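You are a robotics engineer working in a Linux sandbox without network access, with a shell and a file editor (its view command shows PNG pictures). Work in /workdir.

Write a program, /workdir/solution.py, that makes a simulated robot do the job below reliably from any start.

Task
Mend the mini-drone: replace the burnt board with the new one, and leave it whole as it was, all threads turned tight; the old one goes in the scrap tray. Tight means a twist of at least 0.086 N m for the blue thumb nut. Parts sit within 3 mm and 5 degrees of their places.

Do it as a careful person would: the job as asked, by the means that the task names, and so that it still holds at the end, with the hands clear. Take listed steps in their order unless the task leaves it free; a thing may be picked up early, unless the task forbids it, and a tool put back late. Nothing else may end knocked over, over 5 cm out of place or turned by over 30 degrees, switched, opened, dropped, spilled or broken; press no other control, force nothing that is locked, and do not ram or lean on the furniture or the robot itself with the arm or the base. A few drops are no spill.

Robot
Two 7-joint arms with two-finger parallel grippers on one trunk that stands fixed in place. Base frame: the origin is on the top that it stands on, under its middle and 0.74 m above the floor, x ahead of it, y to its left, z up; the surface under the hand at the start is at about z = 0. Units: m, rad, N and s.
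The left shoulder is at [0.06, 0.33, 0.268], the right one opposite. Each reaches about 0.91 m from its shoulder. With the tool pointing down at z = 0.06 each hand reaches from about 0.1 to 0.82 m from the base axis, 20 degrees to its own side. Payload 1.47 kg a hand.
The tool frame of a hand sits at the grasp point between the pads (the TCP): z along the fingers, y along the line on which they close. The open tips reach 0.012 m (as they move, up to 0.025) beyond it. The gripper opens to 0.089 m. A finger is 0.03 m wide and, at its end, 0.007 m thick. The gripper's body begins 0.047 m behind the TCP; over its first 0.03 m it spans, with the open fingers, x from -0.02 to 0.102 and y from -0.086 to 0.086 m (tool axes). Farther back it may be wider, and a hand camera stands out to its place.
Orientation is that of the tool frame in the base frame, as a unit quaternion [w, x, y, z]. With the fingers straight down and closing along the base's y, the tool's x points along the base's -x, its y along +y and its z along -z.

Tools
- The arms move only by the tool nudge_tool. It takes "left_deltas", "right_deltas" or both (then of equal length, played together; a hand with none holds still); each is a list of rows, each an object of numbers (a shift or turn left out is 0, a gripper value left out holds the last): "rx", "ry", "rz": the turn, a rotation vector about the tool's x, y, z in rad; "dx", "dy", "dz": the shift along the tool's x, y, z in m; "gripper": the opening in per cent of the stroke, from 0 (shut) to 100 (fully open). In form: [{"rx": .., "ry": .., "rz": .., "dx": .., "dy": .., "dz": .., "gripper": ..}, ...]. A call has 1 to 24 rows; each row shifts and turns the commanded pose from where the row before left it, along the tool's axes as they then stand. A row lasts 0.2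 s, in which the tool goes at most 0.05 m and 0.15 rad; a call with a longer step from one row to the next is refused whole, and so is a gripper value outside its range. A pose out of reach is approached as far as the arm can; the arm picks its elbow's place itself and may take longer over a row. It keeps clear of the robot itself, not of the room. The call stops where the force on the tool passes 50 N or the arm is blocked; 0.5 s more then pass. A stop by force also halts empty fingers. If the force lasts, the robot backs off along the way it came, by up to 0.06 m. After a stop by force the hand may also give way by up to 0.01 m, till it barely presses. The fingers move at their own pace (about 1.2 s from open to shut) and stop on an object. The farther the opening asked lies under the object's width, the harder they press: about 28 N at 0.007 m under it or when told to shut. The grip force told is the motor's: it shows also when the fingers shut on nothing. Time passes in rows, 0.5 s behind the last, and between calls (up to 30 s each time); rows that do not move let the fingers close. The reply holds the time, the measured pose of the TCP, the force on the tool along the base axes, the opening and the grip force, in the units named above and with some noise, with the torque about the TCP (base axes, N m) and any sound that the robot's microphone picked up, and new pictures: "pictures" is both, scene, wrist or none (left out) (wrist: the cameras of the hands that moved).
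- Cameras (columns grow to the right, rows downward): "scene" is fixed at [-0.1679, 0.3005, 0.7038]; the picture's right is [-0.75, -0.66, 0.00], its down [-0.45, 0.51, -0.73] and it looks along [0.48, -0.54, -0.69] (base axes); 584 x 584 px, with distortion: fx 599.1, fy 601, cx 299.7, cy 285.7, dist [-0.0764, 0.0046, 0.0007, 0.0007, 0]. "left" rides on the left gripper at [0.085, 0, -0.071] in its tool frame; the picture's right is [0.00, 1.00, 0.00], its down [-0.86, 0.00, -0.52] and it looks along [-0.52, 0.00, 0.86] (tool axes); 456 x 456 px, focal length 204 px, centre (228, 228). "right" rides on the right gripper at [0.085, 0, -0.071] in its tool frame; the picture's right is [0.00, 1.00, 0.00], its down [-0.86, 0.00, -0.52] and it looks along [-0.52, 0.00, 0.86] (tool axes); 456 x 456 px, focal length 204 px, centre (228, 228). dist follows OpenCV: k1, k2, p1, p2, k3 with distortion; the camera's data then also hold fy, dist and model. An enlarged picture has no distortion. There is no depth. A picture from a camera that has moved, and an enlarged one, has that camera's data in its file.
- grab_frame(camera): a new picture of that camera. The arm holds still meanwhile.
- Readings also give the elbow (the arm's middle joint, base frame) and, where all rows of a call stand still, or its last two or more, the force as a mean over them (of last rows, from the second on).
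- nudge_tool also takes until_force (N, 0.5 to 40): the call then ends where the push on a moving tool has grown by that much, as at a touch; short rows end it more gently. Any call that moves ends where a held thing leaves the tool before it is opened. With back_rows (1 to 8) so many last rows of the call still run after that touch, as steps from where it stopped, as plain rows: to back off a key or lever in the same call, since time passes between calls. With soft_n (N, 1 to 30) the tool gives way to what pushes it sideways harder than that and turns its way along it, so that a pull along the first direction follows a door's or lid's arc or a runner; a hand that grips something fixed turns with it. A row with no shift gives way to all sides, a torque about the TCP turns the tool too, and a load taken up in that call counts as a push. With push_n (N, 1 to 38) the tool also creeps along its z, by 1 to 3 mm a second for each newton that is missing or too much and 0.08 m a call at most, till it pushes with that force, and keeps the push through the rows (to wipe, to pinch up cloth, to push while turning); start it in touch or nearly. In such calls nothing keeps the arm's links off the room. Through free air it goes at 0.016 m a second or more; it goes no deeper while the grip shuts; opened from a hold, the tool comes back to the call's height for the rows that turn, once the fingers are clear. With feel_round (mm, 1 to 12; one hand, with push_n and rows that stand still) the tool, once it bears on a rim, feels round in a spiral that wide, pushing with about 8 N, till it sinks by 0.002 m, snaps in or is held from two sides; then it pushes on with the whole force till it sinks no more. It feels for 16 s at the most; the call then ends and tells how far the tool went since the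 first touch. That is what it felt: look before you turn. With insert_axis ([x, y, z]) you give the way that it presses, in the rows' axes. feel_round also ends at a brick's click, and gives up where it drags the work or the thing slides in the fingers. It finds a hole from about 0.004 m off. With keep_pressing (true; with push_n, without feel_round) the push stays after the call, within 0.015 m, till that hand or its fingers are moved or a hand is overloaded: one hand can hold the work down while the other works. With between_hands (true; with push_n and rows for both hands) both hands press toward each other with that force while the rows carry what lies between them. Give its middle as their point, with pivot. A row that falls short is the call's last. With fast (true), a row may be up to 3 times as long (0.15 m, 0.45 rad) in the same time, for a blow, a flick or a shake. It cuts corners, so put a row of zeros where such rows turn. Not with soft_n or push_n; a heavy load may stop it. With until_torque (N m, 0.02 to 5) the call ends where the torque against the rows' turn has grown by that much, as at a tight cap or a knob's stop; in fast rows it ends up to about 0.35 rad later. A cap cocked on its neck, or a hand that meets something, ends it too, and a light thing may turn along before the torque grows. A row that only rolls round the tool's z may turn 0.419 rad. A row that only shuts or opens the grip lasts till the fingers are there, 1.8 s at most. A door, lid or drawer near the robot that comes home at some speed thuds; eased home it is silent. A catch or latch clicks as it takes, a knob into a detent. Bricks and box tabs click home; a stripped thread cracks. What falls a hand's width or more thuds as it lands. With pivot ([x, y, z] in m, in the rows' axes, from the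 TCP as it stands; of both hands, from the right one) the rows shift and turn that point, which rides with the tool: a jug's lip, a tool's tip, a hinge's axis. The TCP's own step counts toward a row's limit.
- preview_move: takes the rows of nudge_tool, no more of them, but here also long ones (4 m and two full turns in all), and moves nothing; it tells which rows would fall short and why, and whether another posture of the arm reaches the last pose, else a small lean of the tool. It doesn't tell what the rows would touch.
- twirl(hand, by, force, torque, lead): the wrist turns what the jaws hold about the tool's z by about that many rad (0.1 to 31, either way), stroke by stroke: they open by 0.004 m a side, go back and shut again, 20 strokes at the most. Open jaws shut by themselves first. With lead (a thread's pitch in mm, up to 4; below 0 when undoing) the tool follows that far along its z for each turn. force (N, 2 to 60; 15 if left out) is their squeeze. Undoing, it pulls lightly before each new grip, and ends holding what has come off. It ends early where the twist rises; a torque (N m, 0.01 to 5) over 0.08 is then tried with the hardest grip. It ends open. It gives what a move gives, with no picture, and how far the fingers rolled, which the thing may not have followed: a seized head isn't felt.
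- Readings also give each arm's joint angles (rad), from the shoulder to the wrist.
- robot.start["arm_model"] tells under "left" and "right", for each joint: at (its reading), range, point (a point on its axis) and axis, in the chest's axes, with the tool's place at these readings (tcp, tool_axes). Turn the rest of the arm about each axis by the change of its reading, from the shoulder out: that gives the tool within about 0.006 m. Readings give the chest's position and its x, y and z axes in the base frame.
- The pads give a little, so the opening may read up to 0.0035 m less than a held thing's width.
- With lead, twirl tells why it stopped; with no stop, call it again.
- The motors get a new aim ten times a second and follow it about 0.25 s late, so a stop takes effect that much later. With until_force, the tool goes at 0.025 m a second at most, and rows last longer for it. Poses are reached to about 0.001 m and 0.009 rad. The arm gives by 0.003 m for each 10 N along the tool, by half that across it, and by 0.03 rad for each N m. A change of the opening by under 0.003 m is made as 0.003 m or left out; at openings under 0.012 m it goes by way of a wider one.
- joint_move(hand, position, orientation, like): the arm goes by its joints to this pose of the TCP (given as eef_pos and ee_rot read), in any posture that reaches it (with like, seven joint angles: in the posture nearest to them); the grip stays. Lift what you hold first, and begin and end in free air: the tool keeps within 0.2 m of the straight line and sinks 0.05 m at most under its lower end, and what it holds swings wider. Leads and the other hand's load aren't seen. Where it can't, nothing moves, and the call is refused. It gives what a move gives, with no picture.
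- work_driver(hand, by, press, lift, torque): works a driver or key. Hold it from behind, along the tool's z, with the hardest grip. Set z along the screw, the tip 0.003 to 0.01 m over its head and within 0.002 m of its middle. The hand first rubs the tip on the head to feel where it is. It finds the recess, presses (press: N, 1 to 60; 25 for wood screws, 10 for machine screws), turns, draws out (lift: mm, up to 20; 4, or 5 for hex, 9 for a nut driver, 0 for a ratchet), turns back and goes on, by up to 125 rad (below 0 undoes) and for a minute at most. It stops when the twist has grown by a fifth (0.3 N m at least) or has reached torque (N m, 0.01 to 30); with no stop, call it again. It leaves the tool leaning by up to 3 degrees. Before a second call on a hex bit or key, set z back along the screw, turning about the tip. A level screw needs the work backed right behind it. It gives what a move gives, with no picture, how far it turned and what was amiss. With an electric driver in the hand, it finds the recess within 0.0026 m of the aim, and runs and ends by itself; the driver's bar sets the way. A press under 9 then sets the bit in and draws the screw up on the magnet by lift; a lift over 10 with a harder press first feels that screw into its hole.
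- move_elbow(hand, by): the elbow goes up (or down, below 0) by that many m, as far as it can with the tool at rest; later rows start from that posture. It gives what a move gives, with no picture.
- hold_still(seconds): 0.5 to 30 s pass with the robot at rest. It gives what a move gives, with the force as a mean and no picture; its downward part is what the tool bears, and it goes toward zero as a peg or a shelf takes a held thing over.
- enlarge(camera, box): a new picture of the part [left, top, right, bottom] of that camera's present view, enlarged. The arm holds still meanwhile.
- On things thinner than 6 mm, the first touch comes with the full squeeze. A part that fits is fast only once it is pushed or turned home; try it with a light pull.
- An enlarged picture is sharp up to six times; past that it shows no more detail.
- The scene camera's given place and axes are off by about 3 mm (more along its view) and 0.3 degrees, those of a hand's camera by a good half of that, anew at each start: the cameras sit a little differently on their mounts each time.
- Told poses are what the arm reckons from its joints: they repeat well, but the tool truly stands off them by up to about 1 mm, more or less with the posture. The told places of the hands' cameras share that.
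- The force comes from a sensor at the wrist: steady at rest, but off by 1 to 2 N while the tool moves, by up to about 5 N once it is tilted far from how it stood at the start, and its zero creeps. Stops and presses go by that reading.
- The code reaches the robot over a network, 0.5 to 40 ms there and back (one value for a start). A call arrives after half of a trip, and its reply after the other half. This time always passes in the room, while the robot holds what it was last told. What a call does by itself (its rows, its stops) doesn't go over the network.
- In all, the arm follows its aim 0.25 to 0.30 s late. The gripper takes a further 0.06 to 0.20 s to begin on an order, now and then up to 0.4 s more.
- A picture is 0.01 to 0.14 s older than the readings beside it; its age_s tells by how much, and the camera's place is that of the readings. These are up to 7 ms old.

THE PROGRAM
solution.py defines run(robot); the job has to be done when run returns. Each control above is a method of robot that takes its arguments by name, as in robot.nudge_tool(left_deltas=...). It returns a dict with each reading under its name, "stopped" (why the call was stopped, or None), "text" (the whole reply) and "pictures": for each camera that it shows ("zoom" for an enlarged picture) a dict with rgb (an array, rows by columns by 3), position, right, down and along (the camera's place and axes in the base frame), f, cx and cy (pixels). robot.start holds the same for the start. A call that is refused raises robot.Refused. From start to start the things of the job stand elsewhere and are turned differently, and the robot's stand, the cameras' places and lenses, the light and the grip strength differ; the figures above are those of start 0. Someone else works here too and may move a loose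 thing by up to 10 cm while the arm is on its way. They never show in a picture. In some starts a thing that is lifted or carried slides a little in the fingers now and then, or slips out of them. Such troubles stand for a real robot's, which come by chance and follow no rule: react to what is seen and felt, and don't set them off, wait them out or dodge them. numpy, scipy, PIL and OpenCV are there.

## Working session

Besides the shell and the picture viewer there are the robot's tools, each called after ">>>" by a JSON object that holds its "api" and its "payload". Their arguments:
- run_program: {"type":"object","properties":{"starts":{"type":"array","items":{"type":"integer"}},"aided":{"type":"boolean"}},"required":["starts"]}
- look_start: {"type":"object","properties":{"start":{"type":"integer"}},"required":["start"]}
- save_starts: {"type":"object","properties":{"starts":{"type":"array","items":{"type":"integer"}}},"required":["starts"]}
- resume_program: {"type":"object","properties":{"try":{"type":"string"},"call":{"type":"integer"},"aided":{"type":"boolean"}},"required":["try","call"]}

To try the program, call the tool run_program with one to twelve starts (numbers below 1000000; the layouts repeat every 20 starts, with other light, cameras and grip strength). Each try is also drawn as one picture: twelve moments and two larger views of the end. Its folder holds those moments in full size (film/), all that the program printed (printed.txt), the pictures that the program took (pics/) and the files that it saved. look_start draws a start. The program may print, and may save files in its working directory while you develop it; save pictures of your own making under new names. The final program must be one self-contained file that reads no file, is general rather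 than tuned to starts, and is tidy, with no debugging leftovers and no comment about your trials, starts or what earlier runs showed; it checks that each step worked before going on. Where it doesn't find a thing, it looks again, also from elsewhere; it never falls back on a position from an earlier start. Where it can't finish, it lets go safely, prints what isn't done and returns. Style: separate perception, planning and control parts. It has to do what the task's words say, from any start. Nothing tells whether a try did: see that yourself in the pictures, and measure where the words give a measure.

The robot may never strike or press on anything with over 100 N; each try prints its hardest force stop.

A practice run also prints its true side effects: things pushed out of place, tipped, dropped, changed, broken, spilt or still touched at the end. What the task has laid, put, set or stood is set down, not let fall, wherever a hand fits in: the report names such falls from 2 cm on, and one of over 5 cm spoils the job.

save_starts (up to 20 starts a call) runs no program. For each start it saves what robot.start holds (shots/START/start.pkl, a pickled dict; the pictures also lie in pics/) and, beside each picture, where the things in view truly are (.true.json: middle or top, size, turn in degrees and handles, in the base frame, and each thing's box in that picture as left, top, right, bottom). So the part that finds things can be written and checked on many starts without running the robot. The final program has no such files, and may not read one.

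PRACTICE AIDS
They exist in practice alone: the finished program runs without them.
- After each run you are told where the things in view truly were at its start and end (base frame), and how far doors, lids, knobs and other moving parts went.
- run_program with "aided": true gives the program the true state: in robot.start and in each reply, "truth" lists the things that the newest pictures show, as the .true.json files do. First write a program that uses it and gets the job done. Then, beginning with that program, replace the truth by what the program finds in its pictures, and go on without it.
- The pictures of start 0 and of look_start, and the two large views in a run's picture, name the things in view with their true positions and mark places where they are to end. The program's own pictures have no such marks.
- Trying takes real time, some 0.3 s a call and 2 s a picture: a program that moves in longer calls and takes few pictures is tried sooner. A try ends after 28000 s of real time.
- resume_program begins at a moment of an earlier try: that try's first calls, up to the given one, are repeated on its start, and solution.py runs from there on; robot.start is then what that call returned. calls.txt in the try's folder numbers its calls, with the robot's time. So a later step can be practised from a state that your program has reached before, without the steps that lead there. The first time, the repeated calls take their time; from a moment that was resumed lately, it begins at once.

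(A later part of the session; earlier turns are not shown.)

```bash
cd /workdir; cat src/50_control.py src/60_bench.py
```

```text
# ======================================================================================
# Control
# ======================================================================================

GIVE = 0.0003             # metres that the arm yields along the tool for each newton
ROLL_ROW = 0.41           # the longest row that only rolls
SETTLE = [{}] * 4         # rows in which the arm comes to rest


def quaternion(frame):
    x, y, z, w = map(float, Rotation.from_matrix(frame[:3, :3]).as_quat())
    return [w, x, y, z]


def jaws(opening):
    return {"gripper": float(np.clip(100 * opening / STROKE, 0, 100))}


def rolls(angle, most=ROLL_ROW):
    count = int(abs(angle) / most) + 1
    return [{"rz": float(angle / count)}] * count


def after(frame, rows):
    """The pose that the rows lead to."""
    for row in rows:
        frame = frame @ pose([row.get(key, 0) for key in ("dx", "dy", "dz")], turn([row.get(key, 0) for key in ("rx", "ry", "rz")]))
    return frame


class Helper:
    """The right arm. It keeps out of the way, except while it holds the drone down."""

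    RESTS = ((pose([0.298, -0.33, 0.87], turn([0, 1.8, 0]) @ turn([0, 0, np.pi])), [0, -0.7, 0, 1.3, 0, 1.2, 0]),
             (tool_pose([0.36, -0.36, 0.58], -0.5), [0, -0.2, 0, 1.2, 0, 2.2, -2.7]))
    AT_WORK = [0.1, -0.3, 0, 2.5, 0.5, 1.3, 0.7]
    HOVER = 0.12

    def __init__(self, robot):
        self.robot = robot
        self.tool = None                    # its pose on the drone, while it is at work there
        self.height = 0.0                   # over that pose
        self.used = []                      # the poses in which it has held the drone so far
        self.stowed = False

    def swing(self, frame, joints):
        """Move by the joints; tells whether the arm could."""
        try:
            self.robot.joint_move(hand="right", position=frame[:3, 3].tolist(), orientation=quaternion(frame), like=joints)
        except self.robot.Refused:
            return False
        return True

    def sink(self, by, stride, first=(), **options):
        """Go straight down, or up; gives why the move was stopped, if it was."""
        count = int(abs(by) / stride) + 1
        row = dict(zip(("dx", "dy", "dz"), (-self.tool[2, :3] * by / count).tolist()))
        reply = self.robot.nudge_tool(right_deltas=[*first, *[row] * count], **options)
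        self.height = reply["right_eef_pos"][2] - self.tool[2, 3]
        return reply["stopped"]

    def hold_down(self, poses):
        """Press on the drone, at the first of the poses that the arm can take."""
        self.stowed = False
        self.tool = next((tool for tool in poses if self.swing(raised(tool, self.HOVER), self.AT_WORK)), None)
        if self.tool is None:
            raise Setback("the right hand can't reach the drone")
        self.used.append(self.tool)
        self.sink(self.HOVER - 0.025, 0.02, first=[jaws(STEADYING_GAP)], until_force=8)
        if not self.sink(self.height + 0.006, 0.0015, until_force=3) or abs(self.height) > 0.005:
            raise Setback("the right hand didn't meet the drone's rim")
        reply = self.robot.nudge_tool(right_deltas=[{}] * 6, push_n=10, keep_pressing=True,
                                      insert_axis=(-self.tool[2, :3]).tolist())
        if reply["right_eef_pos"][2] < self.tool[2, 3] - 0.006:
            raise Setback("the right hand slid off the drone's rim")

    def stow(self):
        """Lift the hand off, and point the arm upward, clear of the left arm's ways."""
        if self.tool is not None:
            self.sink(self.height - self.HOVER, 0.02)
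            self.tool = None
        self.stowed = self.stowed or any(self.swing(frame, joints) for frame, joints in self.RESTS)
        if not self.stowed:
            raise Trouble("the right arm can't be moved out of the way")


class Hand:
    """The left arm, its gripper and its camera.

    The joints move in coarse steps, so the measured pose scatters round the commanded one,
    from which all rows start. Both are kept: pose and aim.
    """

    JOINT_END = 2.85                        # of the wrist's last joint
    USUAL = [0.9, 0.1, 0, 1.8, 0, 1.3, 0]   # the joints with the fingers pointing down in the open air

    def __init__(self, robot):
        self.robot = robot
        self.mount = np.zeros(6)
        self.load = None                    # the part that it holds,
        self.grip = None                    # that part's pose in the tool frame,
        self.grip_seen = None               # and that pose as the camera last saw it
        self.rest()
        self.aim = self.pose
        self.lens = View(robot.grab_frame(camera="left")["pictures"]["left"])
        self.lens_place = inverse(self.pose) @ self.lens.told

    def note(self, reply):
        w, x, y, z = reply["left_ee_rot"]
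        self.pose = pose(reply["left_eef_pos"], Rotation.from_quat([x, y, z, w]).as_matrix())
        self.width = reply["left_grip_width"]
        self.joint = reply["left_joint angles"][6]
        self.force = np.array(reply.get("left_mean force", reply["left_ft_force"]), float)
        return reply

    def play(self, rows, **options):
        """Run the rows; gives why they were stopped, if they were."""
        for first in range(0, len(rows), 24):
            reply = self.note(self.robot.nudge_tool(left_deltas=rows[first:first + 24], **options))
            stopped = reply["stopped"]
            self.aim = self.pose if stopped or "out of reach" in reply["text"] else after(self.aim, rows[first:first + 24])
            if self.load and (self.width < self.load.width - 0.005 or "left the tool" in (stopped or "")):
                part, self.load = self.load, None
                part.state, part.pose = ASTRAY, level([*self.pose[:2, 3], 0], yaw_of(self.pose @ self.grip))
                raise Setback(f"the {part.name} slipped out of the fingers")
            if stopped:
                return stopped
        return None

    def rest(self):
        self.note(self.robot.hold_still(seconds=0.5))

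    def rows_in_reach(self, rows):
        """How many of the rows the arm can follow."""
        short = re.search(r"fall short: rows? (\d+)", self.robot.preview_move(left_deltas=rows)["text"])
        return int(short.group(1)) - 1 if short else len(rows)

    def can_reach(self, *poses):
        rows = rows_along(route(self.aim, poses[0]) + list(poses[1:]), stride=0.2, swing=0.7)
        return len(rows) <= 24 and self.rows_in_reach(rows) == len(rows)

    def go(self, goal, within=0.004):
        """Move through free air."""
        poses = route(self.aim, goal)
        for _ in range(2):
            stopped = self.play(rows_along(poses, stride=0.025 if self.load else 0.035) + SETTLE)
            miss = inverse(self.aim) @ self.pose
            gap = np.linalg.norm(miss[:3, 3]) + 0.05 * np.linalg.norm(turn_vector(miss))
            trust = 0.25 if gap < 0.002 else 1.0
            self.aim = self.aim @ pose(trust * miss[:3, 3], turn(trust * turn_vector(miss)))
            short = np.linalg.norm(self.aim[:3, 3] - goal[:3, 3])
            if stopped or short > 0.04:
                break
            if short < (0.001 if within < 0.01 else within):
                return
            poses = [self.aim, goal]
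        if stopped or short > within:
            raise Setback(f"the arm didn't get through: {stopped or 'out of reach'}")

    def shift(self, by, stride=0.02):
        self.play(rows_along([self.aim, shifted(self.aim, by)], stride) + [{}])

    def rise(self, height):
        """Go up to that height; from under the other arm's shoulder, out first."""
        for _ in range(3):
            self.shift([0, 0, max(0.0, height - self.pose[2, 3])], stride=0.012)
            if self.pose[2, 3] > height - 0.005:
                return
            outward = OPEN_AIR - self.pose[:2, 3]
            self.feel(0.04 * heading(np.arctan2(outward[1], outward[0])), force=6, stride=0.005)

    def feel(self, by, force=3.0, stride=0.0015):
        """Move slowly by that much, or till something is touched; tells which."""
        start, along = self.aim, np.divide(by, np.linalg.norm(by))
        if not self.play(rows_along([start, shifted(start, by)], stride), until_force=force):
            return False
        self.aim = shifted(start, along * ((self.pose - start)[:3, 3] @ along))
        return True

    def open(self, opening):
        self.load = None
        if abs(self.width - opening) > 0.002:
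            self.play([jaws(opening)])

    def shut_on(self, part):
        """Close the fingers; tells whether they hold something of the part's width."""
        self.play([jaws(0)])
        return -0.004 < self.width - part.width < 0.0025

    def take(self, part, grip):
        part.state, self.load, self.grip, self.grip_seen = HELD, part, grip, None

    def pull(self):
        """Lift what is gripped a little and set it back; gives the upward force on the tool while it was up."""
        self.play([{"dz": -0.002}] * 2 + SETTLE)
        self.rest()
        force = self.force[2]
        self.play([{"dz": 0.002}] * 2)
        return force

    def twirl(self, torque):
        """Turn forward with the hardest grip; tells whether the twist rose to that torque."""
        reply = self.note(self.robot.twirl(hand="left", by=1.0, force=60, torque=torque, lead=PITCH / MM))
        self.aim = self.pose
        return "rose" in reply["text"]

    def meets(self, torque):
        """Roll forward slowly; tells whether what is gripped resists with that twist."""
        return "torque" in (self.play(rolls(0.6, 0.03), until_torque=torque) or "")

    def roll_room(self, low, high):
        """The part of that range of wrist angles through which the tool can roll from here."""
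        back, forth = (min(0.24 * max(0, self.rows_in_reach([{"rz": sign * 0.24}] * 24) - 1), self.JOINT_END + sign * self.joint)
                       for sign in (-1, 1))
        return max(low, wrist_angle(self.aim) - forth), min(high, wrist_angle(self.aim) + back)

    def roll_to(self, wrist, opening):
        """Open the fingers and roll the tool to that wrist angle, which falls as the tool rolls forward."""
        self.play([jaws(opening)] + rolls(wrist_angle(self.aim) - wrist))

    def raise_elbow(self):
        """Undo the sinking of the elbow that long rolls bring about."""
        self.note(self.robot.move_elbow(hand="left", by=0.2))

    def unwind(self):
        """Go back to the usual posture, in the open air above all that stands on the table."""
        place = [*OPEN_AIR, 0.33]
        self.play(rows_along([self.aim, raised(self.aim, max(0.0, 0.2 - self.aim[2, 3])), pose(place, self.aim[:3, :3])]))
        if self.pose[2, 3] > 0.3:
            self.note(self.robot.joint_move(hand="left", position=place, like=self.USUAL,
                                            orientation=quaternion(tool_pose(place, easy_yaw(place)))))
            self.aim = self.pose

    def hidden(self):
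        """Boxes around the fingers and the load, which the camera can't see through."""
        inner, tip = self.width / 2, tip_reach(self.width)
        boxes = [box((-0.016, 0.016), (side * inner, side * (inner + spread)), heights)
                 for side in (1, -1) for spread, heights in ((0.012, (-0.02, tip)), (0.045, (-0.05, -0.01)))]
        boxes.append(box((-0.02, 0.035), (-0.09, 0.09), (-0.07, -0.045)))
        if self.load:
            x, y, z = self.load.model.size + 0.002
            boxes.append(carry(self.grip, box((-x / 2, x / 2), (-y / 2, y / 2), (0, z))))
        return [carry(self.pose, corners) for corners in boxes]

    def view_of(self, picture, masked=True):
        view = View(picture, self.mount)
        self.pose = view.told @ inverse(self.lens_place)
        view.hide(self.hidden() if masked else ())
        return view

    def look_around(self):
        return self.view_of(self.robot.grab_frame(camera="left")["pictures"]["left"])

    def look_at(self, point, field, masked=True):
        """An enlarged picture that shows about field metres around the point."""
        local = carry(inverse(self.pose @ self.lens_place), point)
        side = self.lens.rgb.shape[0]
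        size = int(np.clip(self.lens.focal[0] * field / local[2], side / 6, side))
        left, top = np.clip(self.lens.centre + self.lens.focal * local[:2] / local[2] - size / 2, 0, side - size).astype(int).tolist()
        picture = self.robot.enlarge(camera="left", box=[left, top, left + size, top + size])["pictures"]["zoom"]
        return self.view_of(picture, masked)



# ======================================================================================
# Tracking
# ======================================================================================

SURVEYS = ((([0.30, -0.05, 0.33], 0.5 * np.pi), ([0.33, -0.08, 0.33], np.pi)),
           (([0.20, 0.05, 0.24], 0.75 * np.pi), ([0.40, 0.05, 0.30], 0.5 * np.pi), ([0.34, -0.25, 0.28], 1.25 * np.pi)))


class Bench:
    """Keeps track of the things on the table, by looking at them with the hand camera."""

    def __init__(self, hand):
        self.hand = hand
        self.drone, self.layout = None, None
        self.nuts = [Part(f"{name} nut", NUT, 0.0024, 0.010, 0.008, seat=stud + [0, 0, CANOPY.size[2]])
                     for name, stud in zip(("first", "second"), STUDS)]
        self.canopy = Part("canopy", CANOPY, 0.006, 0.013, STUD_HEIGHT)
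        self.old_board = Part("burnt board", BOARD, 0.0018, 0.012, burnt=True)
        self.new_board = Part("new board", BOARD, 0.0018, 0.012, 0.014, burnt=False, state=ASIDE)
        self.plate = Part("drone", PLATE)
        self.parts = [self.canopy, self.old_board, self.new_board, self.plate, *self.nuts]

    def others(self, part=None):
        """The parts whose places are known, but for that one."""
        return [other for other in self.parts if other not in (part, self.plate)
                and other.state not in (HELD, ASTRAY) and other.pose is not None]

    def around(self, part=None):
        """The layout as it is now, without that part."""
        return self.layout.furnish(self.drone, self.others(part))

    def survey(self, stations=SURVEYS[0]):
        """Wide pictures from above: they give the layout and the drone's rough place."""
        views = []
        self.hand.open(STROKE)
        for place, yaw in stations:
            self.hand.go(tool_pose(place, yaw))
            views.append(self.hand.look_around())
        where = ~TABLE.near(MAST, 0.12) & ~TABLE.near(RIGHT_SHOULDER, 0.13)
        if self.drone is not None:
            where &= TABLE.near(self.drone[:2, 3], 0.15)
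        found = agreed([sightings(TABLE, view, DRONE, 0.0, where) for view in views])
        if not found:
            raise Setback("the drone isn't in view")
        place, yaw = found[0][1][:3, 3], yaw_of(found[0][1])
        before = np.pi if self.drone is None else yaw_of(self.drone)
        self.put_drone(level(place, before + wrap(4 * (yaw - before)) / 4))      # the ducts look alike each quarter turn
        if self.layout is None:
            self.layout = Layout(views, self.drone)
        elif stations is SURVEYS[0] or self.layout.tray is None:
            self.layout.renew(views)
        return views

    def put_drone(self, frame):
        """Note the drone's place. Its frame keeps pointing the way it did."""
        yaw = yaw_of(frame)
        if np.cos(yaw - (np.pi if self.drone is None else yaw_of(self.drone))) < 0:
            yaw += np.pi
        self.drone = level([*frame[:2, 3], PLATE_Z], yaw)
        for part in self.parts:
            if part.mounted:
                part.pose = raised(self.drone @ part.seat, part.rise)

    def guesses(self, part):
        """Places to look for a part: where it was last seen, then, with the hand free, what surveys show."""
        yaw = 0.0 if part.pose is None else yaw_of(part.pose)
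        if part.pose is not None:
            yield level(part.middle - part.model.size * [0, 0, 0.5], yaw)
        for stations in () if self.hand.load else SURVEYS:
            views = self.survey(stations)
            if part.mounted:
                yield part.pose
            else:
                yield from (level(place, yaw) for place in self.candidates(views, part))

    def candidates(self, views, part):
        """The likeliest places of a loose part in wide pictures: on the table or, if it has fallen, on the drone."""
        middle = self.drone[:2, 3]
        found = agreed([sightings(TABLE, view, part.model, 0.002, self.layout.depth < 0.02) for view in views])
        found = [(score * (0.4 if flat_gap(frame[:2, 3], middle) < 0.1 else 1), frame) for score, frame in found
                 if part.state == ASTRAY or not TABLE.read(TABLE.under(self.drone, 0.085, 0.085), frame[:2, 3])]
        if part.state == ASTRAY:
            grid = patch(middle, 0.16, TABLE.grain)
            found += agreed([sightings(grid, view, part.model, PLATE_Z, grid.near(middle, 0.12)) for view in views])
        known = [other.pose[:2, 3] for other in self.others(part) if other.model is part.model]
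        return by_cost([(-score, frame[:3, 3]) for score, frame in found if flat_gap(frame[:2, 3], MAST) > 0.05
                        and all(flat_gap(frame[:2, 3], place) > 0.015 for place in known)])[:4]

    def look_down(self, point, field, yaw=None):
        """Close pictures from above: from two places, or with a load in the hand from one."""
        pairs = lookouts(point, tool_yaw(self.hand.pose) if yaw is None else yaw, self.layout)
        for pair in pairs[:12]:
            stops = pair[:1] if self.hand.load else pair
            if self.hand.can_reach(*stops):
                views = []
                for stop in stops:
                    self.hand.go(stop, within=0.03)
                    views.append(self.hand.look_at(point, field))
                return views
        return []

    def find(self, part, yaw=None):
        """Measure a part's pose, searching for it if it has gone. Gives the pictures."""
        for guess in self.guesses(part):
            field = 0.13 if part.mounted else part.model.size[0] + (0.07 if part.state == ASTRAY else 0.05)
            views = self.look_down(guess[:3, 3] + part.model.size * [0, 0, 0.5], field, yaw)
            if part.mounted:
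                frame = recognise(views, part, guess, LYING)
            else:
                frame = recognise(views, part, guess, FREE, self.around(part).grounds_near(guess[:2, 3], 0.03))
            if frame is not None and not any(other.model is part.model and flat_gap(frame[:2, 3], other.pose[:2, 3]) < 0.008
                                             and not part.mounted for other in self.others(part)):
                part.pose = frame if part.mounted else self.layout.settled(frame)
                return views
        raise Setback(f"the {part.name} isn't in view")

    def find_drone(self, yaw=None):
        """Measure the drone's pose by the uppermost part on its plate. Gives the pictures."""
        top = next(part for part in self.parts if part.mounted)
        views = self.find(top, yaw)
        frame = top.pose
        if self.hand.mount.any():
            frame = fit(views, top.model, level([*frame[:2, 3], PLATE_Z], yaw_of(frame)), AT_HEIGHT)[0]
        if top is not self.canopy and top is not self.new_board:
            top.seat = self.new_board.seat = np.eye(4) if np.cos(yaw_of(frame) - yaw_of(self.drone)) > 0 else HALF_TURN
        self.put_drone(frame)
        return views

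    def find_tray(self):
        """Measure the tray's pose."""
        rough = self.layout.tray
        views = self.look_down(rough[:3, 3] + [0, 0, 0.02], 0.16) if rough is not None else []
        if views:
            tray, share = fit(views, TRAY, level([*rough[:2, 3], 0], yaw_of(rough)), AT_HEIGHT, reach=8 * MM)
            if share > 0.35:
                return tray
        raise Setback("the scrap tray isn't in view")

    def in_tray(self, part):
        """Whether the part is seen to lie inside the tray."""
        self.find(part)
        return np.all(np.abs(inverse(self.find_tray()) @ part.pose)[:3, 3] < [0.04, 0.04, 0.014])

    def calibrate(self):
        """Correct the hand camera's mount from pictures of the canopy all round."""
        hand, canopy = self.hand, self.canopy
        views = self.find_drone()
        middle = carry(canopy.pose, [0, 0, 0.02])
        for swing in (0.5, 0, -0.5):
            stop = tool_pose(middle + [0, 0, 0.075], easy_yaw(middle) + swing * np.pi)
            hand.go(stop)
            views.append(hand.look_at(middle, 0.11))
        frames = [recognise([view], canopy, canopy.pose, LYING) for view in views]
        if any(frame is None for frame in frames):
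            raise Setback("the canopy isn't in every picture")
        place, mount = mount_from(views, frames)
        views[0].correct(mount)
        frame, _ = fit(views, CANOPY, level([*place, PLATE_Z], yaw_of(frames[0])), AT_HEIGHT, with_mount=True)
        if np.mean([support([view], CANOPY, frame) for view in views]) < 0.7:
            raise Setback("the pictures of the canopy don't agree")
        hand.mount = views[0].mount
        self.put_drone(frame)

    def confirm(self, part):
        """One more picture of a part, from just above it; gives how it has to be moved to fit that picture."""
        view = self.hand.look_at(carry(part.pose, [0, 0, 0.006]), part.model.size[0] + 0.03)
        frame, share = fit([view], part.model, part.pose, AT_HEIGHT * [1, 1, 1, 1, 1, 1e-3 if part.model is NUT else 1])
        if share < 0.5:
            raise Setback(f"the {part.name} isn't where it was")
        change, part.pose = frame @ inverse(part.pose), frame
        return change

    def check_grip(self):
        """See whether the load has slid in the fingers since the last look; gives by how much."""
        hand, model = self.hand, self.hand.load.model
        grip = hand.grip if hand.grip_seen is None else hand.grip_seen
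        view = hand.look_at(carry(hand.pose @ grip, [0, 0, 0.006]), model.size[0] + 0.03, masked=False)
        guess = hand.pose @ grip
        fits = [fit([view], model, hand.pose @ shifted(grip, [0, 0, sunk]), IN_JAWS, 4 * MM, hand.pose[:3, :3])
                for sunk in (0, 0.004, 0.008)]
        frame, share = max(fits, key=lambda found: found[1] + 0.05 * (found is fits[0]))
        if share < 0.45:
            return np.inf
        corners = box(*[(-0.5, 0.5)] * 2, [0.5]) * model.size * (0.1 if model is NUT else 1)
        slid = np.abs(view.project(carry(frame, corners)) - view.project(carry(guess, corners))).mean(0).max()
        slid *= view.grain_at(frame[:3, 3]) * (hand.grip_seen is not None)
        if slid > 0.4 * MM:
            hand.grip = inverse(hand.pose) @ frame @ inverse(hand.grip_seen) @ hand.grip
        if slid > 0.4 * MM or hand.grip_seen is None:
            hand.grip_seen = inverse(hand.pose) @ frame
        return slid

    def seat_error(self, part):
        """How a part that was put on stands against its place: sideways, in height and in angle."""
        seat = self.drone @ part.seat
        views = self.look_down(carry(seat, [0, 0, part.model.size[2] / 2]), 0.11 if part is self.canopy else 0.09)
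        frame = recognise(views, part, part.pose, LYING if part.model is NUT else FREE)
        if frame is None:
            return np.inf, np.inf, np.inf
        part.pose = frame
        if part.model is NUT:
            base, share = fit(views, CANOPY, self.drone, LYING)
            seat = base @ part.seat if share > 0.4 else seat
        error = inverse(seat) @ frame
        return np.hypot(*error[:2, 3]), error[2, 3], 0.0 if part.model is NUT else np.linalg.norm(turn_vector(error))
```

```bash
cd /workdir; cat src/70_job.py
```

```text
# ======================================================================================
# The job
# ======================================================================================

TIGHT = 0.11              # N m; the twist that a nut has to bear, with a margin over what is asked
ATTEMPTS = 8              # at each step


class Repair:
    """The steps of the job."""

    def __init__(self, robot):
        self.helper = Helper(robot)
        self.hand = Hand(robot)
        self.bench = Bench(self.hand)
        self.inspected = False

    def steps_left(self):
        """The steps that are still to do, in their order, as (name, action, parts)."""
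        bench, steps = self.bench, []
        if not self.hand.mount.any():
            steps.append(("look over the table", self.look_over, ()))
        if bench.old_board.state != SCRAPPED:
            steps += [(f"take off the {part.name}", self.take_off, (part,))
                      for part in (*bench.nuts, bench.canopy) if part.state != ASIDE]
            steps.append(("scrap the burnt board", self.scrap, (bench.old_board,)))
        steps += [(f"put on the {part.name}", self.put_on, (part,)) for part in (bench.new_board, bench.canopy, *bench.nuts)
                  if not (part.mounted and bench.new_board.mounted)]
        steps += [(f"tighten the {nut.name}", self.tighten, (nut,)) for nut in bench.nuts if not nut.tight]
        return steps + [("inspect the drone", self.inspect, ())] * (not self.inspected)

    def look_over(self):
        self.helper.stow()
        self.bench.survey()
        self.bench.calibrate()

    # ---- taking and laying down

    def first_in_reach(self, poses):
        return next((tool for tool in poses[:80] if self.hand.can_reach(tool @ pose([0, 0, -0.055]), tool)), None)

    def close_in(self, part, poses):
        """Bring the open fingers around a part, at the first of the poses that the arm can take."""
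        hand = self.hand
        tool = self.first_in_reach(poses)
        if tool is None:
            raise Setback(f"the {part.name} is out of reach")
        hand.open(part.opening)
        hand.go(tool @ pose([0, 0, -0.055]))
        tool = self.bench.confirm(part) @ tool
        hand.go(tool @ pose([0, 0, -0.004 - part.model.size[2] + part.tip_height]))
        if hand.feel(tool[:3, 3] - hand.aim[:3, 3]):
            if hand.pose[2, 3] - tool[2, 3] > 0.003:
                raise Setback(f"the fingers met something by the {part.name}")
            hand.shift([0, 0, 0.001])

    def pick(self, part):
        hand, bench = self.hand, self.bench
        if part.mounted:
            bench.find_drone()
            self.close_in(part, mounted_grasps(part, bench.around(part)))
        else:
            bench.find(part)
            self.close_in(part, (righting_grasps if part.toppled else grasps)(part, bench.around(part)))
        if part.model is NUT and part.mounted:
            self.unscrew(part)
        grip = held_as(part, hand.pose)
        if not hand.shut_on(part):
            raise Setback(f"the fingers missed the {part.name}")
        lift = np.array([0, 0, part.entry + 0.005]) if part.mounted else -0.04 * hand.pose[:3, 2]
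        hand.take(part, grip)
        bench.check_grip()
        hand.shift(lift, stride=0.008)

    def lower(self, tool, above, force=3.0):
        """Lower the load onto its place from that height; gives how far above the place it stopped."""
        hand = self.hand
        hand.go(raised(tool, above))
        hand.feel([0, 0, -above - 0.005], force)
        return hand.pose[2, 3] - tool[2, 3]

    def let_go(self, state):
        hand, part = self.hand, self.hand.load
        part.pose, part.state = hand.pose @ hand.grip, state
        hand.open(part.opening)
        hand.shift(-0.04 * hand.pose[:3, 2])

    def lay_aside(self, part):
        """Stand the load on a bare place near the drone. The nuts leave the best place to the canopy."""
        hand, bench = self.hand, self.bench
        layout, near, yaw, shunned = bench.around(part), bench.drone[:2, 3], tool_yaw(hand.pose), []
        if bench.canopy.mounted and bench.old_board.mounted:
            foot = inverse(plain_grasp(bench.canopy, np.eye(4)))
            shunned = [(tool[:2, 3], 0.065) for tool in parking_poses(bench.canopy, foot, yaw, layout, near, [])[:1]]
        for _ in range(8):
            foot = footing(part, hand.grip)
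            poses = parking_poses(part, foot, yaw, layout, near, shunned)[:12]
            if not poses:
                break
            tool = self.first_in_reach(poses)
            spot = (poses[0] if tool is None else tool) @ foot
            shunned.append((spot[:2, 3], 0.02))
            if tool is None:
                continue
            hand.go(raised(tool, 0.045))
            bench.check_grip()
            tool = spot @ inverse(footing(part, hand.grip))
            if not hand.feel([0, 0, -0.03], force=6, stride=0.005) and self.lower(tool, 0.012) < 0.005:
                self.let_go(ASIDE)
                part.pose = level([*part.middle[:2], 0], yaw_of(spot))
                return
            hand.shift([0, 0, 0.04])
        raise Setback(f"there is no room for the {part.name}")

    def take_off(self, part):
        if not self.hand.load:
            self.pick(part)
        self.lay_aside(part)

    def lay_in_tray(self, part):
        hand, bench = self.hand, self.bench
        if not hand.load:
            self.pick(part)
        tray = bench.find_tray()
        bench.check_grip()
        tool = self.first_in_reach(tray_poses(tray, hand.grip, bench.around(part)))
        if tool is None:
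            raise Setback("the scrap tray is out of reach")
        if self.lower(tool, 0.025) > 0.008:
            raise Setback(f"the {part.name} met the tray's rim")
        self.let_go(ASTRAY)

    def scrap(self, part):
        if part.state != ASTRAY or not self.bench.in_tray(part):
            self.lay_in_tray(part)
            if not self.bench.in_tray(part):
                raise Setback(f"the {part.name} isn't seen in the tray")
        part.state = SCRAPPED

    # ---- putting together

    def take_square(self, part):
        """Get a part into a hold that fits between the studs; from any other it is laid down and taken again."""
        hand = self.hand
        for _ in range(4):
            if not hand.load:
                self.pick(part)
            if self.bench.check_grip() < np.inf and hand.grip[2, 2] < -0.94 and abs(hand.grip[1, 1]) > 0.99:
                return
            self.lay_aside(part)
            hand.raise_elbow()
        raise Setback(f"the {part.name} can't be taken square")

    def put_on(self, part):
        hand, bench = self.hand, self.bench
        self.take_square(part)

        def seat():
            frame = bench.drone @ part.seat
            if part.model is NUT:
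                frame = level(frame[:3, 3], easy_yaw(frame[:3, 3]) - tool_yaw(inverse(hand.grip)))
            return frame @ inverse(hand.grip)

        bench.find_drone(tool_yaw(seat()))
        part.rise = THREAD_LENGTH * (part.model is NUT)
        for across in np.array([[0, 0, 0], [1, 0, 0], [-1, 0, 0], [0, 1, 0], [0, -1, 0]]) * 0.9 * MM:
            hand.go(raised(seat(), part.entry + 0.008))
            if bench.check_grip() == np.inf:
                raise Setback(f"the {part.name} has shifted in the fingers")
            tool = raised(seat() @ pose(across), part.rise)
            height = self.lower(tool, part.entry - part.rise + 0.003)
            if height > part.leeway:
                hand.feel([0, 0, -height - 0.004], force=6)
                height = hand.pose[2, 3] - tool[2, 3]
            if -0.003 < height < part.leeway:
                self.let_go(MOUNTED)
                return self.check_seat(part)
            if height < 0:
                break
        hand.shift([0, 0, part.entry + 0.012], stride=0.008)
        raise Setback(f"the {part.name} doesn't go onto its seat")

    def check_seat(self, part):
        aside, above, askew = self.bench.seat_error(part)
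        play = 1 if part.model is NUT else 2.5          # the others hide the plate, which may have moved under them
        if aside > 0.002 * play or above > part.rise + 0.002 or askew > np.radians(4) * play:
            part.state = ASTRAY
            raise Setback(f"the {part.name} doesn't sit in its place")

    # ---- threads

    def stroke(self, nut, angle, bearing, pace=ROLL_ROW, **options):
        """Grip the nut, bear on it and turn it, following its thread; tells whether the turn was stopped."""
        hand = self.hand
        if not hand.shut_on(nut):
            raise Setback(f"the fingers missed the {nut.name}")
        wrist = wrist_angle(hand.aim)
        stopped = hand.play([{"dz": bearing * GIVE}] + rolls(angle, pace), **options)
        nut.rise = float(np.clip(nut.rise + (wrist_angle(hand.aim) - wrist) * THREAD_LEAD, 0, THREAD_LENGTH))
        nut.pose = level([*hand.pose[:2, 3], (self.bench.drone @ nut.seat)[2, 3] + nut.rise], 0)
        hand.play([{"dz": float(hand.aim[2, 3] - plain_grasp(nut, nut.pose)[2, 3])}])
        return stopped is not None

    def unscrew(self, nut):
        """Turn the nut off its thread, till it can be lifted without the drone. Bearing on it keeps the drone still."""
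        hand = self.hand
        low, high = hand.roll_room(-WRIST_SWEEP, WRIST_SWEEP)
        for _ in range(int(80 / max(high - low, 1.0))):
            hand.roll_to(low, nut.opening)
            may_be_off = nut.rise == THREAD_LENGTH
            if may_be_off:
                hand.rest()
            unladen = hand.force[2]
            self.stroke(nut, low - high, bearing=10)
            if may_be_off and hand.pull() > unladen - 1.0:
                return
        raise Setback(f"the {nut.name} doesn't come off")

    def screw_down(self, nut, low, high):
        """Run the nut down its thread till it meets the canopy, and turn it tight there."""
        hand, stops = self.hand, 0
        low, high = hand.roll_room(low, high)
        for _ in range(int(70 / max(high - low, 1.0))):
            hand.roll_to(high, nut.opening)
            near = nut.rise < 0.0012
            stopped = self.stroke(nut, high - low, bearing=5, pace=0.22 if near else ROLL_ROW, until_torque=0.09)
            stops = (stops + 1) * stopped
            if stops > (0 if near else 1):
                hand.roll_to(high - 0.2, nut.opening)
                if hand.twirl(TIGHT + 0.04):
                    hand.roll_to(high - 0.2, nut.opening)
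                    nut.tight = hand.shut_on(nut) and hand.meets(TIGHT)
            if nut.tight:
                nut.rise = 0.0
                return hand.open(nut.opening)
        raise Setback(f"the {nut.name} doesn't get tight")

    def tighten(self, nut):
        bench = self.bench
        if self.helper.tool is None:
            views = bench.find_drone()
            if nut.rise == THREAD_LENGTH and recognise(views, nut, nut.pose, LYING) is None:
                nut.state = ASTRAY
                raise Setback(f"the {nut.name} isn't on its stud")
            self.stand_aside()
            self.helper.hold_down(steadying_poses(bench.drone, bench.around(), self.helper.used)[:12])
        low, high = free_sweep(nut, self.helper.tool)
        self.close_in(nut, [screwing_grasp(nut, wrist) for wrist in np.linspace(high, low, 6)])
        self.screw_down(nut, low, high)
        self.hand.shift([0, 0, 0.055])

    def stand_aside(self):
        """Make room for the right hand."""
        place = self.bench.drone[:3, 3] + [0, 0.17, 0.15]
        self.hand.go(tool_pose(place, easy_yaw(place) + wrist_angle(self.hand.pose)))

    def release_drone(self):
        if self.helper.tool is not None:
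            self.stand_aside()
            self.helper.stow()

    def inspect(self):
        """See that canopy and nuts sit in their places."""
        self.release_drone()
        self.bench.find_drone()
        for nut in self.bench.nuts:
            aside, above, _ = self.bench.seat_error(nut)
            if aside > 0.002 or above > 0.002:
                nut.tight = False
                raise Setback(f"the {nut.name} doesn't sit on the canopy")
        self.inspected = True

    # ---- after a setback, and at the end

    def back_off(self):
        hand = self.hand
        if not hand.load:
            hand.open(hand.width + 0.008)
        hand.rise(CRUISE)
        self.release_drone()

    def start_afresh(self):
        """Free the hand and look over the table again."""
        self.hand.unwind()
        if self.hand.load:
            self.lay_aside(self.hand.load)
        self.bench.survey()

    def finish(self):
        """Set down what is still held, and leave the work."""
        hand = self.hand
        try:
            self.back_off()
            if hand.load:
                self.lay_aside(hand.load)
        except (Trouble, hand.robot.Refused):
            if hand.load:
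                hand.feel([0, 0, -hand.pose[2, 3]], stride=0.004)
                self.let_go(ASTRAY)
        hand.rise(0.2)


def run(robot):
    repair = Repair(robot)
    setbacks = collections.Counter()
    while repair.steps_left():
        name, action, parts = repair.steps_left()[0]
        try:
            if setbacks[name]:
                repair.back_off()
            repair.hand.raise_elbow()
            if setbacks[name] and setbacks[name] % 2 == 0:
                repair.start_afresh()
            action(*parts)
            print("done:", name)
        except (Trouble, robot.Refused) as trouble:
            print(f"{name}: {trouble}")
            setbacks[name] += 1
            if setbacks[name] >= ATTEMPTS:
                print("not done:", ", ".join(step[0] for step in repair.steps_left()))
                break
    repair.finish()
```

```bash
cd /workdir; cat dev/wrap.py | head -90; cat dev/x8.py; cat dev/ctx.sh; cut -c1-200 runs/024_start1/printed.txt | head -40
```

```text
# ---- dev logging
import time as _time, pickle as _pickle
_LOG=open('log.txt','w',buffering=1); _N=[0]; _TRUTH={}
np.set_printoptions(precision=4,suppress=True,linewidth=200)
def log(*a): print(*a,file=_LOG)
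def _p(F): return f"[{F[0,3]*1e3:.1f} {F[1,3]*1e3:.1f} {F[2,3]*1e3:.1f}] y{np.degrees(yaw_of(F)):.1f} t{np.degrees(tilt_of(F)):.1f}"
class _Proxy:
    def __init__(s,r): s.r=r; s.start=r.start; s.Refused=r.Refused
    def __getattr__(s,name):
        f=getattr(s.r,name)
        def call(**kw):
            rep=f(**kw); _N[0]+=1
            rows=kw.get('left_deltas',[]); o={k:v for k,v in kw.items() if k not in('left_deltas','right_deltas','orientation','like')}
            if name=='preview_move':
                m=re.search(r'fall short.*',rep['text']); log(_N[0],'preview',len(rows),m.group(0)[:150] if m else 'ok'); return rep
            g=[round(r['gripper']) for r in rows if 'gripper' in r]
            ex=' | '.join(l for l in rep['text'].split('\n') if not l.startswith(('left_','right_','chest','t:','left joints','truth','picture')))[:260]
            if 'left_eef_pos' in rep:
                log(_N[0],name[:5],len(rows),g or '',o or '',f"t={rep['t']}",rep['left_eef_pos'],'q7',rep['left_joint angles'][6],*([np.round(rep['left_joint angles'],1).tolist()] if name in('joint_move','move_elbow') or kw.get('until_force')==6 else ()),*(('E',rep['left_elbow']) if name=='move_elbow' or not rows or len(rows)>12 else ()),'w',rep['left_grip_width'],'F',rep.get('left_mean force',rep['left_ft_force']),'T',rep['left_ft_torque'],ex,*((rep['right_eef_pos'],rep['right_ft_force']) if abs(rep['right_eef_pos'][2])<0.5 else ()))
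            else: log(_N[0],name,o)
            for t in rep.get('truth') or []:
                if 'centre' in t and t['name'] in ('ducted frame','drone canopy','new board','burnt board','blue thumb nut') and rep.get('pictures'): log('      truth',t['name'],t['centre'],t['yaw'],t['tilt'],t['foot_top_z'])
            return rep
        return call
def _trace(owner,name,show):
    f=getattr(owner,name)
    def g(*a,**k):
        r=f(*a,**k); log('   ',name,show(a,r)); return r
    setattr(owner,name,g)
_fit=fit
def fit(views,model,guess,slack=FREE,reach=2.5*MM,axes=np.eye(3),with_mount=False):
    F,q=_fit(views,model,guess,slack,reach,axes,with_mount)
    log('    fit',model.name,len(views),'from',_p(guess),'to',_p(F),round(float(q),2),views[0].mount*1e3 if with_mount else ''); return F,q
_trace(Bench,'check_grip',lambda a,r:(round(float(r)*1e3,2),a[0].hand.grip[:3,3]*1e3,np.degrees(np.arcsin(a[0].hand.grip[0,2])).round(1)))
_trace(Bench,'survey',lambda a,r:(_p(a[0].drone),a[0].layout.tray is not None and _p(a[0].layout.tray),a[0].layout.pad is not None and _p(a[0].layout.pad)))
_trace(Bench,'candidates',lambda a,r:[(f*1e3).round().tolist() for f in r])
_trace(Bench,'find_tray',lambda a,r:_p(r))
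_trace(Hand,'go',lambda a,r:((a[0].pose-a[1])[:3,3]*1e3).round(1).tolist()+((a[0].aim-a[1])[:3,3]*1e3).round(1).tolist())
_trace(Hand,'pull',lambda a,r:r)
_trace(Hand,'meets',lambda a,r:r)
_trace(Repair,'stroke',lambda a,r:(r,round(a[1].rise*1e3,2)))
_trace(Bench,'seat_error',lambda a,r:np.array(r)*[1e3,1e3,57.3])
_trace(Repair,'lower',lambda a,r:round(r*1e3,2))
_trace(Hand,'roll_room',lambda a,r:(np.round(a[1:],2),np.round(r,2)))
_held=held_as
def held_as(part,tool):
    g=_held(part,tool); log('    held_as',g[:3,3]*1e3,np.degrees(np.arcsin(g[0,2])).round(1)); return g
_print=print
def print(*a,**k):
    _print(*a,**k)
    if 'file' not in k: _print('#####',*a,file=_LOG)
_run=run
def run(robot):
    t=_time.time()
    _run(_Proxy(robot)); print('calls',_N[0],'wall',round(_time.time()-t))

def run(robot):
    rng=np.random.default_rng(int(abs(robot.start['pictures']['scene']['position'][0])*1e7))
    MODE=rng.choice(['board','board','canopy']); print(MODE)
    robot=_Proxy(robot); repair=Repair(robot); hand,bench=repair.hand,repair.bench
    def attempt(name,action,*parts,most=3):
        for k in range(most):
            try:
                if k: repair.back_off()
                hand.raise_elbow()
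                if k and k%2==0: repair.start_afresh()
                action(*parts); print('done',name,_N[0]); return True
            except (Trouble,robot.Refused) as t: print(name,t,_N[0])
        return False
    def truth(name):
        r=robot.grab_frame(camera='left')
        return [(np.round(np.array(t['centre'])*1e3).tolist(),t['yaw'],t['tilt']) for t in r['truth'] if t['name']==name]
    attempt('look',repair.look_over)
    part={'nut':bench.nuts[0],'board':bench.new_board,'canopy':bench.canopy}[MODE]
    for n in bench.nuts+[bench.canopy]*(MODE=='board'): attempt('off',repair.take_off,n)
    if MODE=='board': attempt('scrap',repair.scrap,bench.old_board)
    if not attempt('take',repair.take_square,part): return
    for trial in range(3):
        D=bench.drone[:3,3]
        if MODE=='nut':
            ps=parking_poses(part,hand.grip,tool_yaw(hand.pose),bench.around(part),D[:2],[]); T=ps[rng.integers(len(ps)//12)]
        else:
            T=tool_pose(D+rng.uniform(0,0.1)*heading(rng.uniform(-2,2)),easy_yaw(D)+rng.uniform(-1,1))
        T=T.copy(); T[2,3]=rng.choice([0.08,0.11,0.135]) if MODE=='nut' else 0.135
        if MODE=='nut': T[2,3]=rng.choice([0.06,0.075,0.09]); T=T@pose(axes=turn([rng.uniform(-.2,.2),rng.uniform(0.3,.6),0]))
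        try: hand.go(T)
        except Setback as e: print('test go',e)
        yaw=yaw_of(hand.pose@hand.grip)
        hand.open(hand.width+0.006); hand.play([{}]*5); hand.play([jaws(0)])
        part.state,part.pose=ASTRAY,level([*hand.pose[:2,3],0],yaw)
        repair.back_off()
        print('DROP',(T[:3,3]*1e3).round(),truth({'nut':'blue thumb nut','board':'new board','canopy':'drone canopy'}[MODE]),_N[0])
        if not attempt('recover',repair.take_square,part): break
        print('HELD',truth({'nut':'blue thumb nut','board':'new board','canopy':'drone canopy'}[MODE]))
    repair.finish()
#!/bin/sh
# ctx.sh RUN 'message regex' BEFORE [truth regex] [AFTER] [COLS]: log before the first such message
sed 's/stops so far: [0-9]*, the hardest at [0-9]* N//; s/; the commanded pose is now the measured one//; s/ T \[[^]]*\]//; s/np.float64//' runs/$1/log.txt | grep -v ' preview [0-9]* ok' | awk -v keep="${4:-NONE}" '/^ +truth/{ if($0 !~ keep) next; if(last[$2 $3 $4]==$0) next; last[$2 $3 $4]=$0 } {print}' | grep -m1 -B$3 -A${5:-0} "$2" | cut -c1-${6:-170}
board
done look 19
done off 85
done off 146
done off 169
done scrap 203
done take 225
DROP [ 192. -168.  135.] [([190.0, -173.0, 46.0], -95.0, 22)] 232
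recover there is no room for the new board 308
done recover 385
HELD [([327.0, -301.0, 44.0], 84.0, 0)]
test go the arm didn't get through: out of reach
DROP [ 171. -270.  135.] [([194.0, -279.0, 17.0], 109.0, 90)] 394
recover the new board isn't in view 456
recover the new board isn't in view 516
recover the new board isn't in view 581
```

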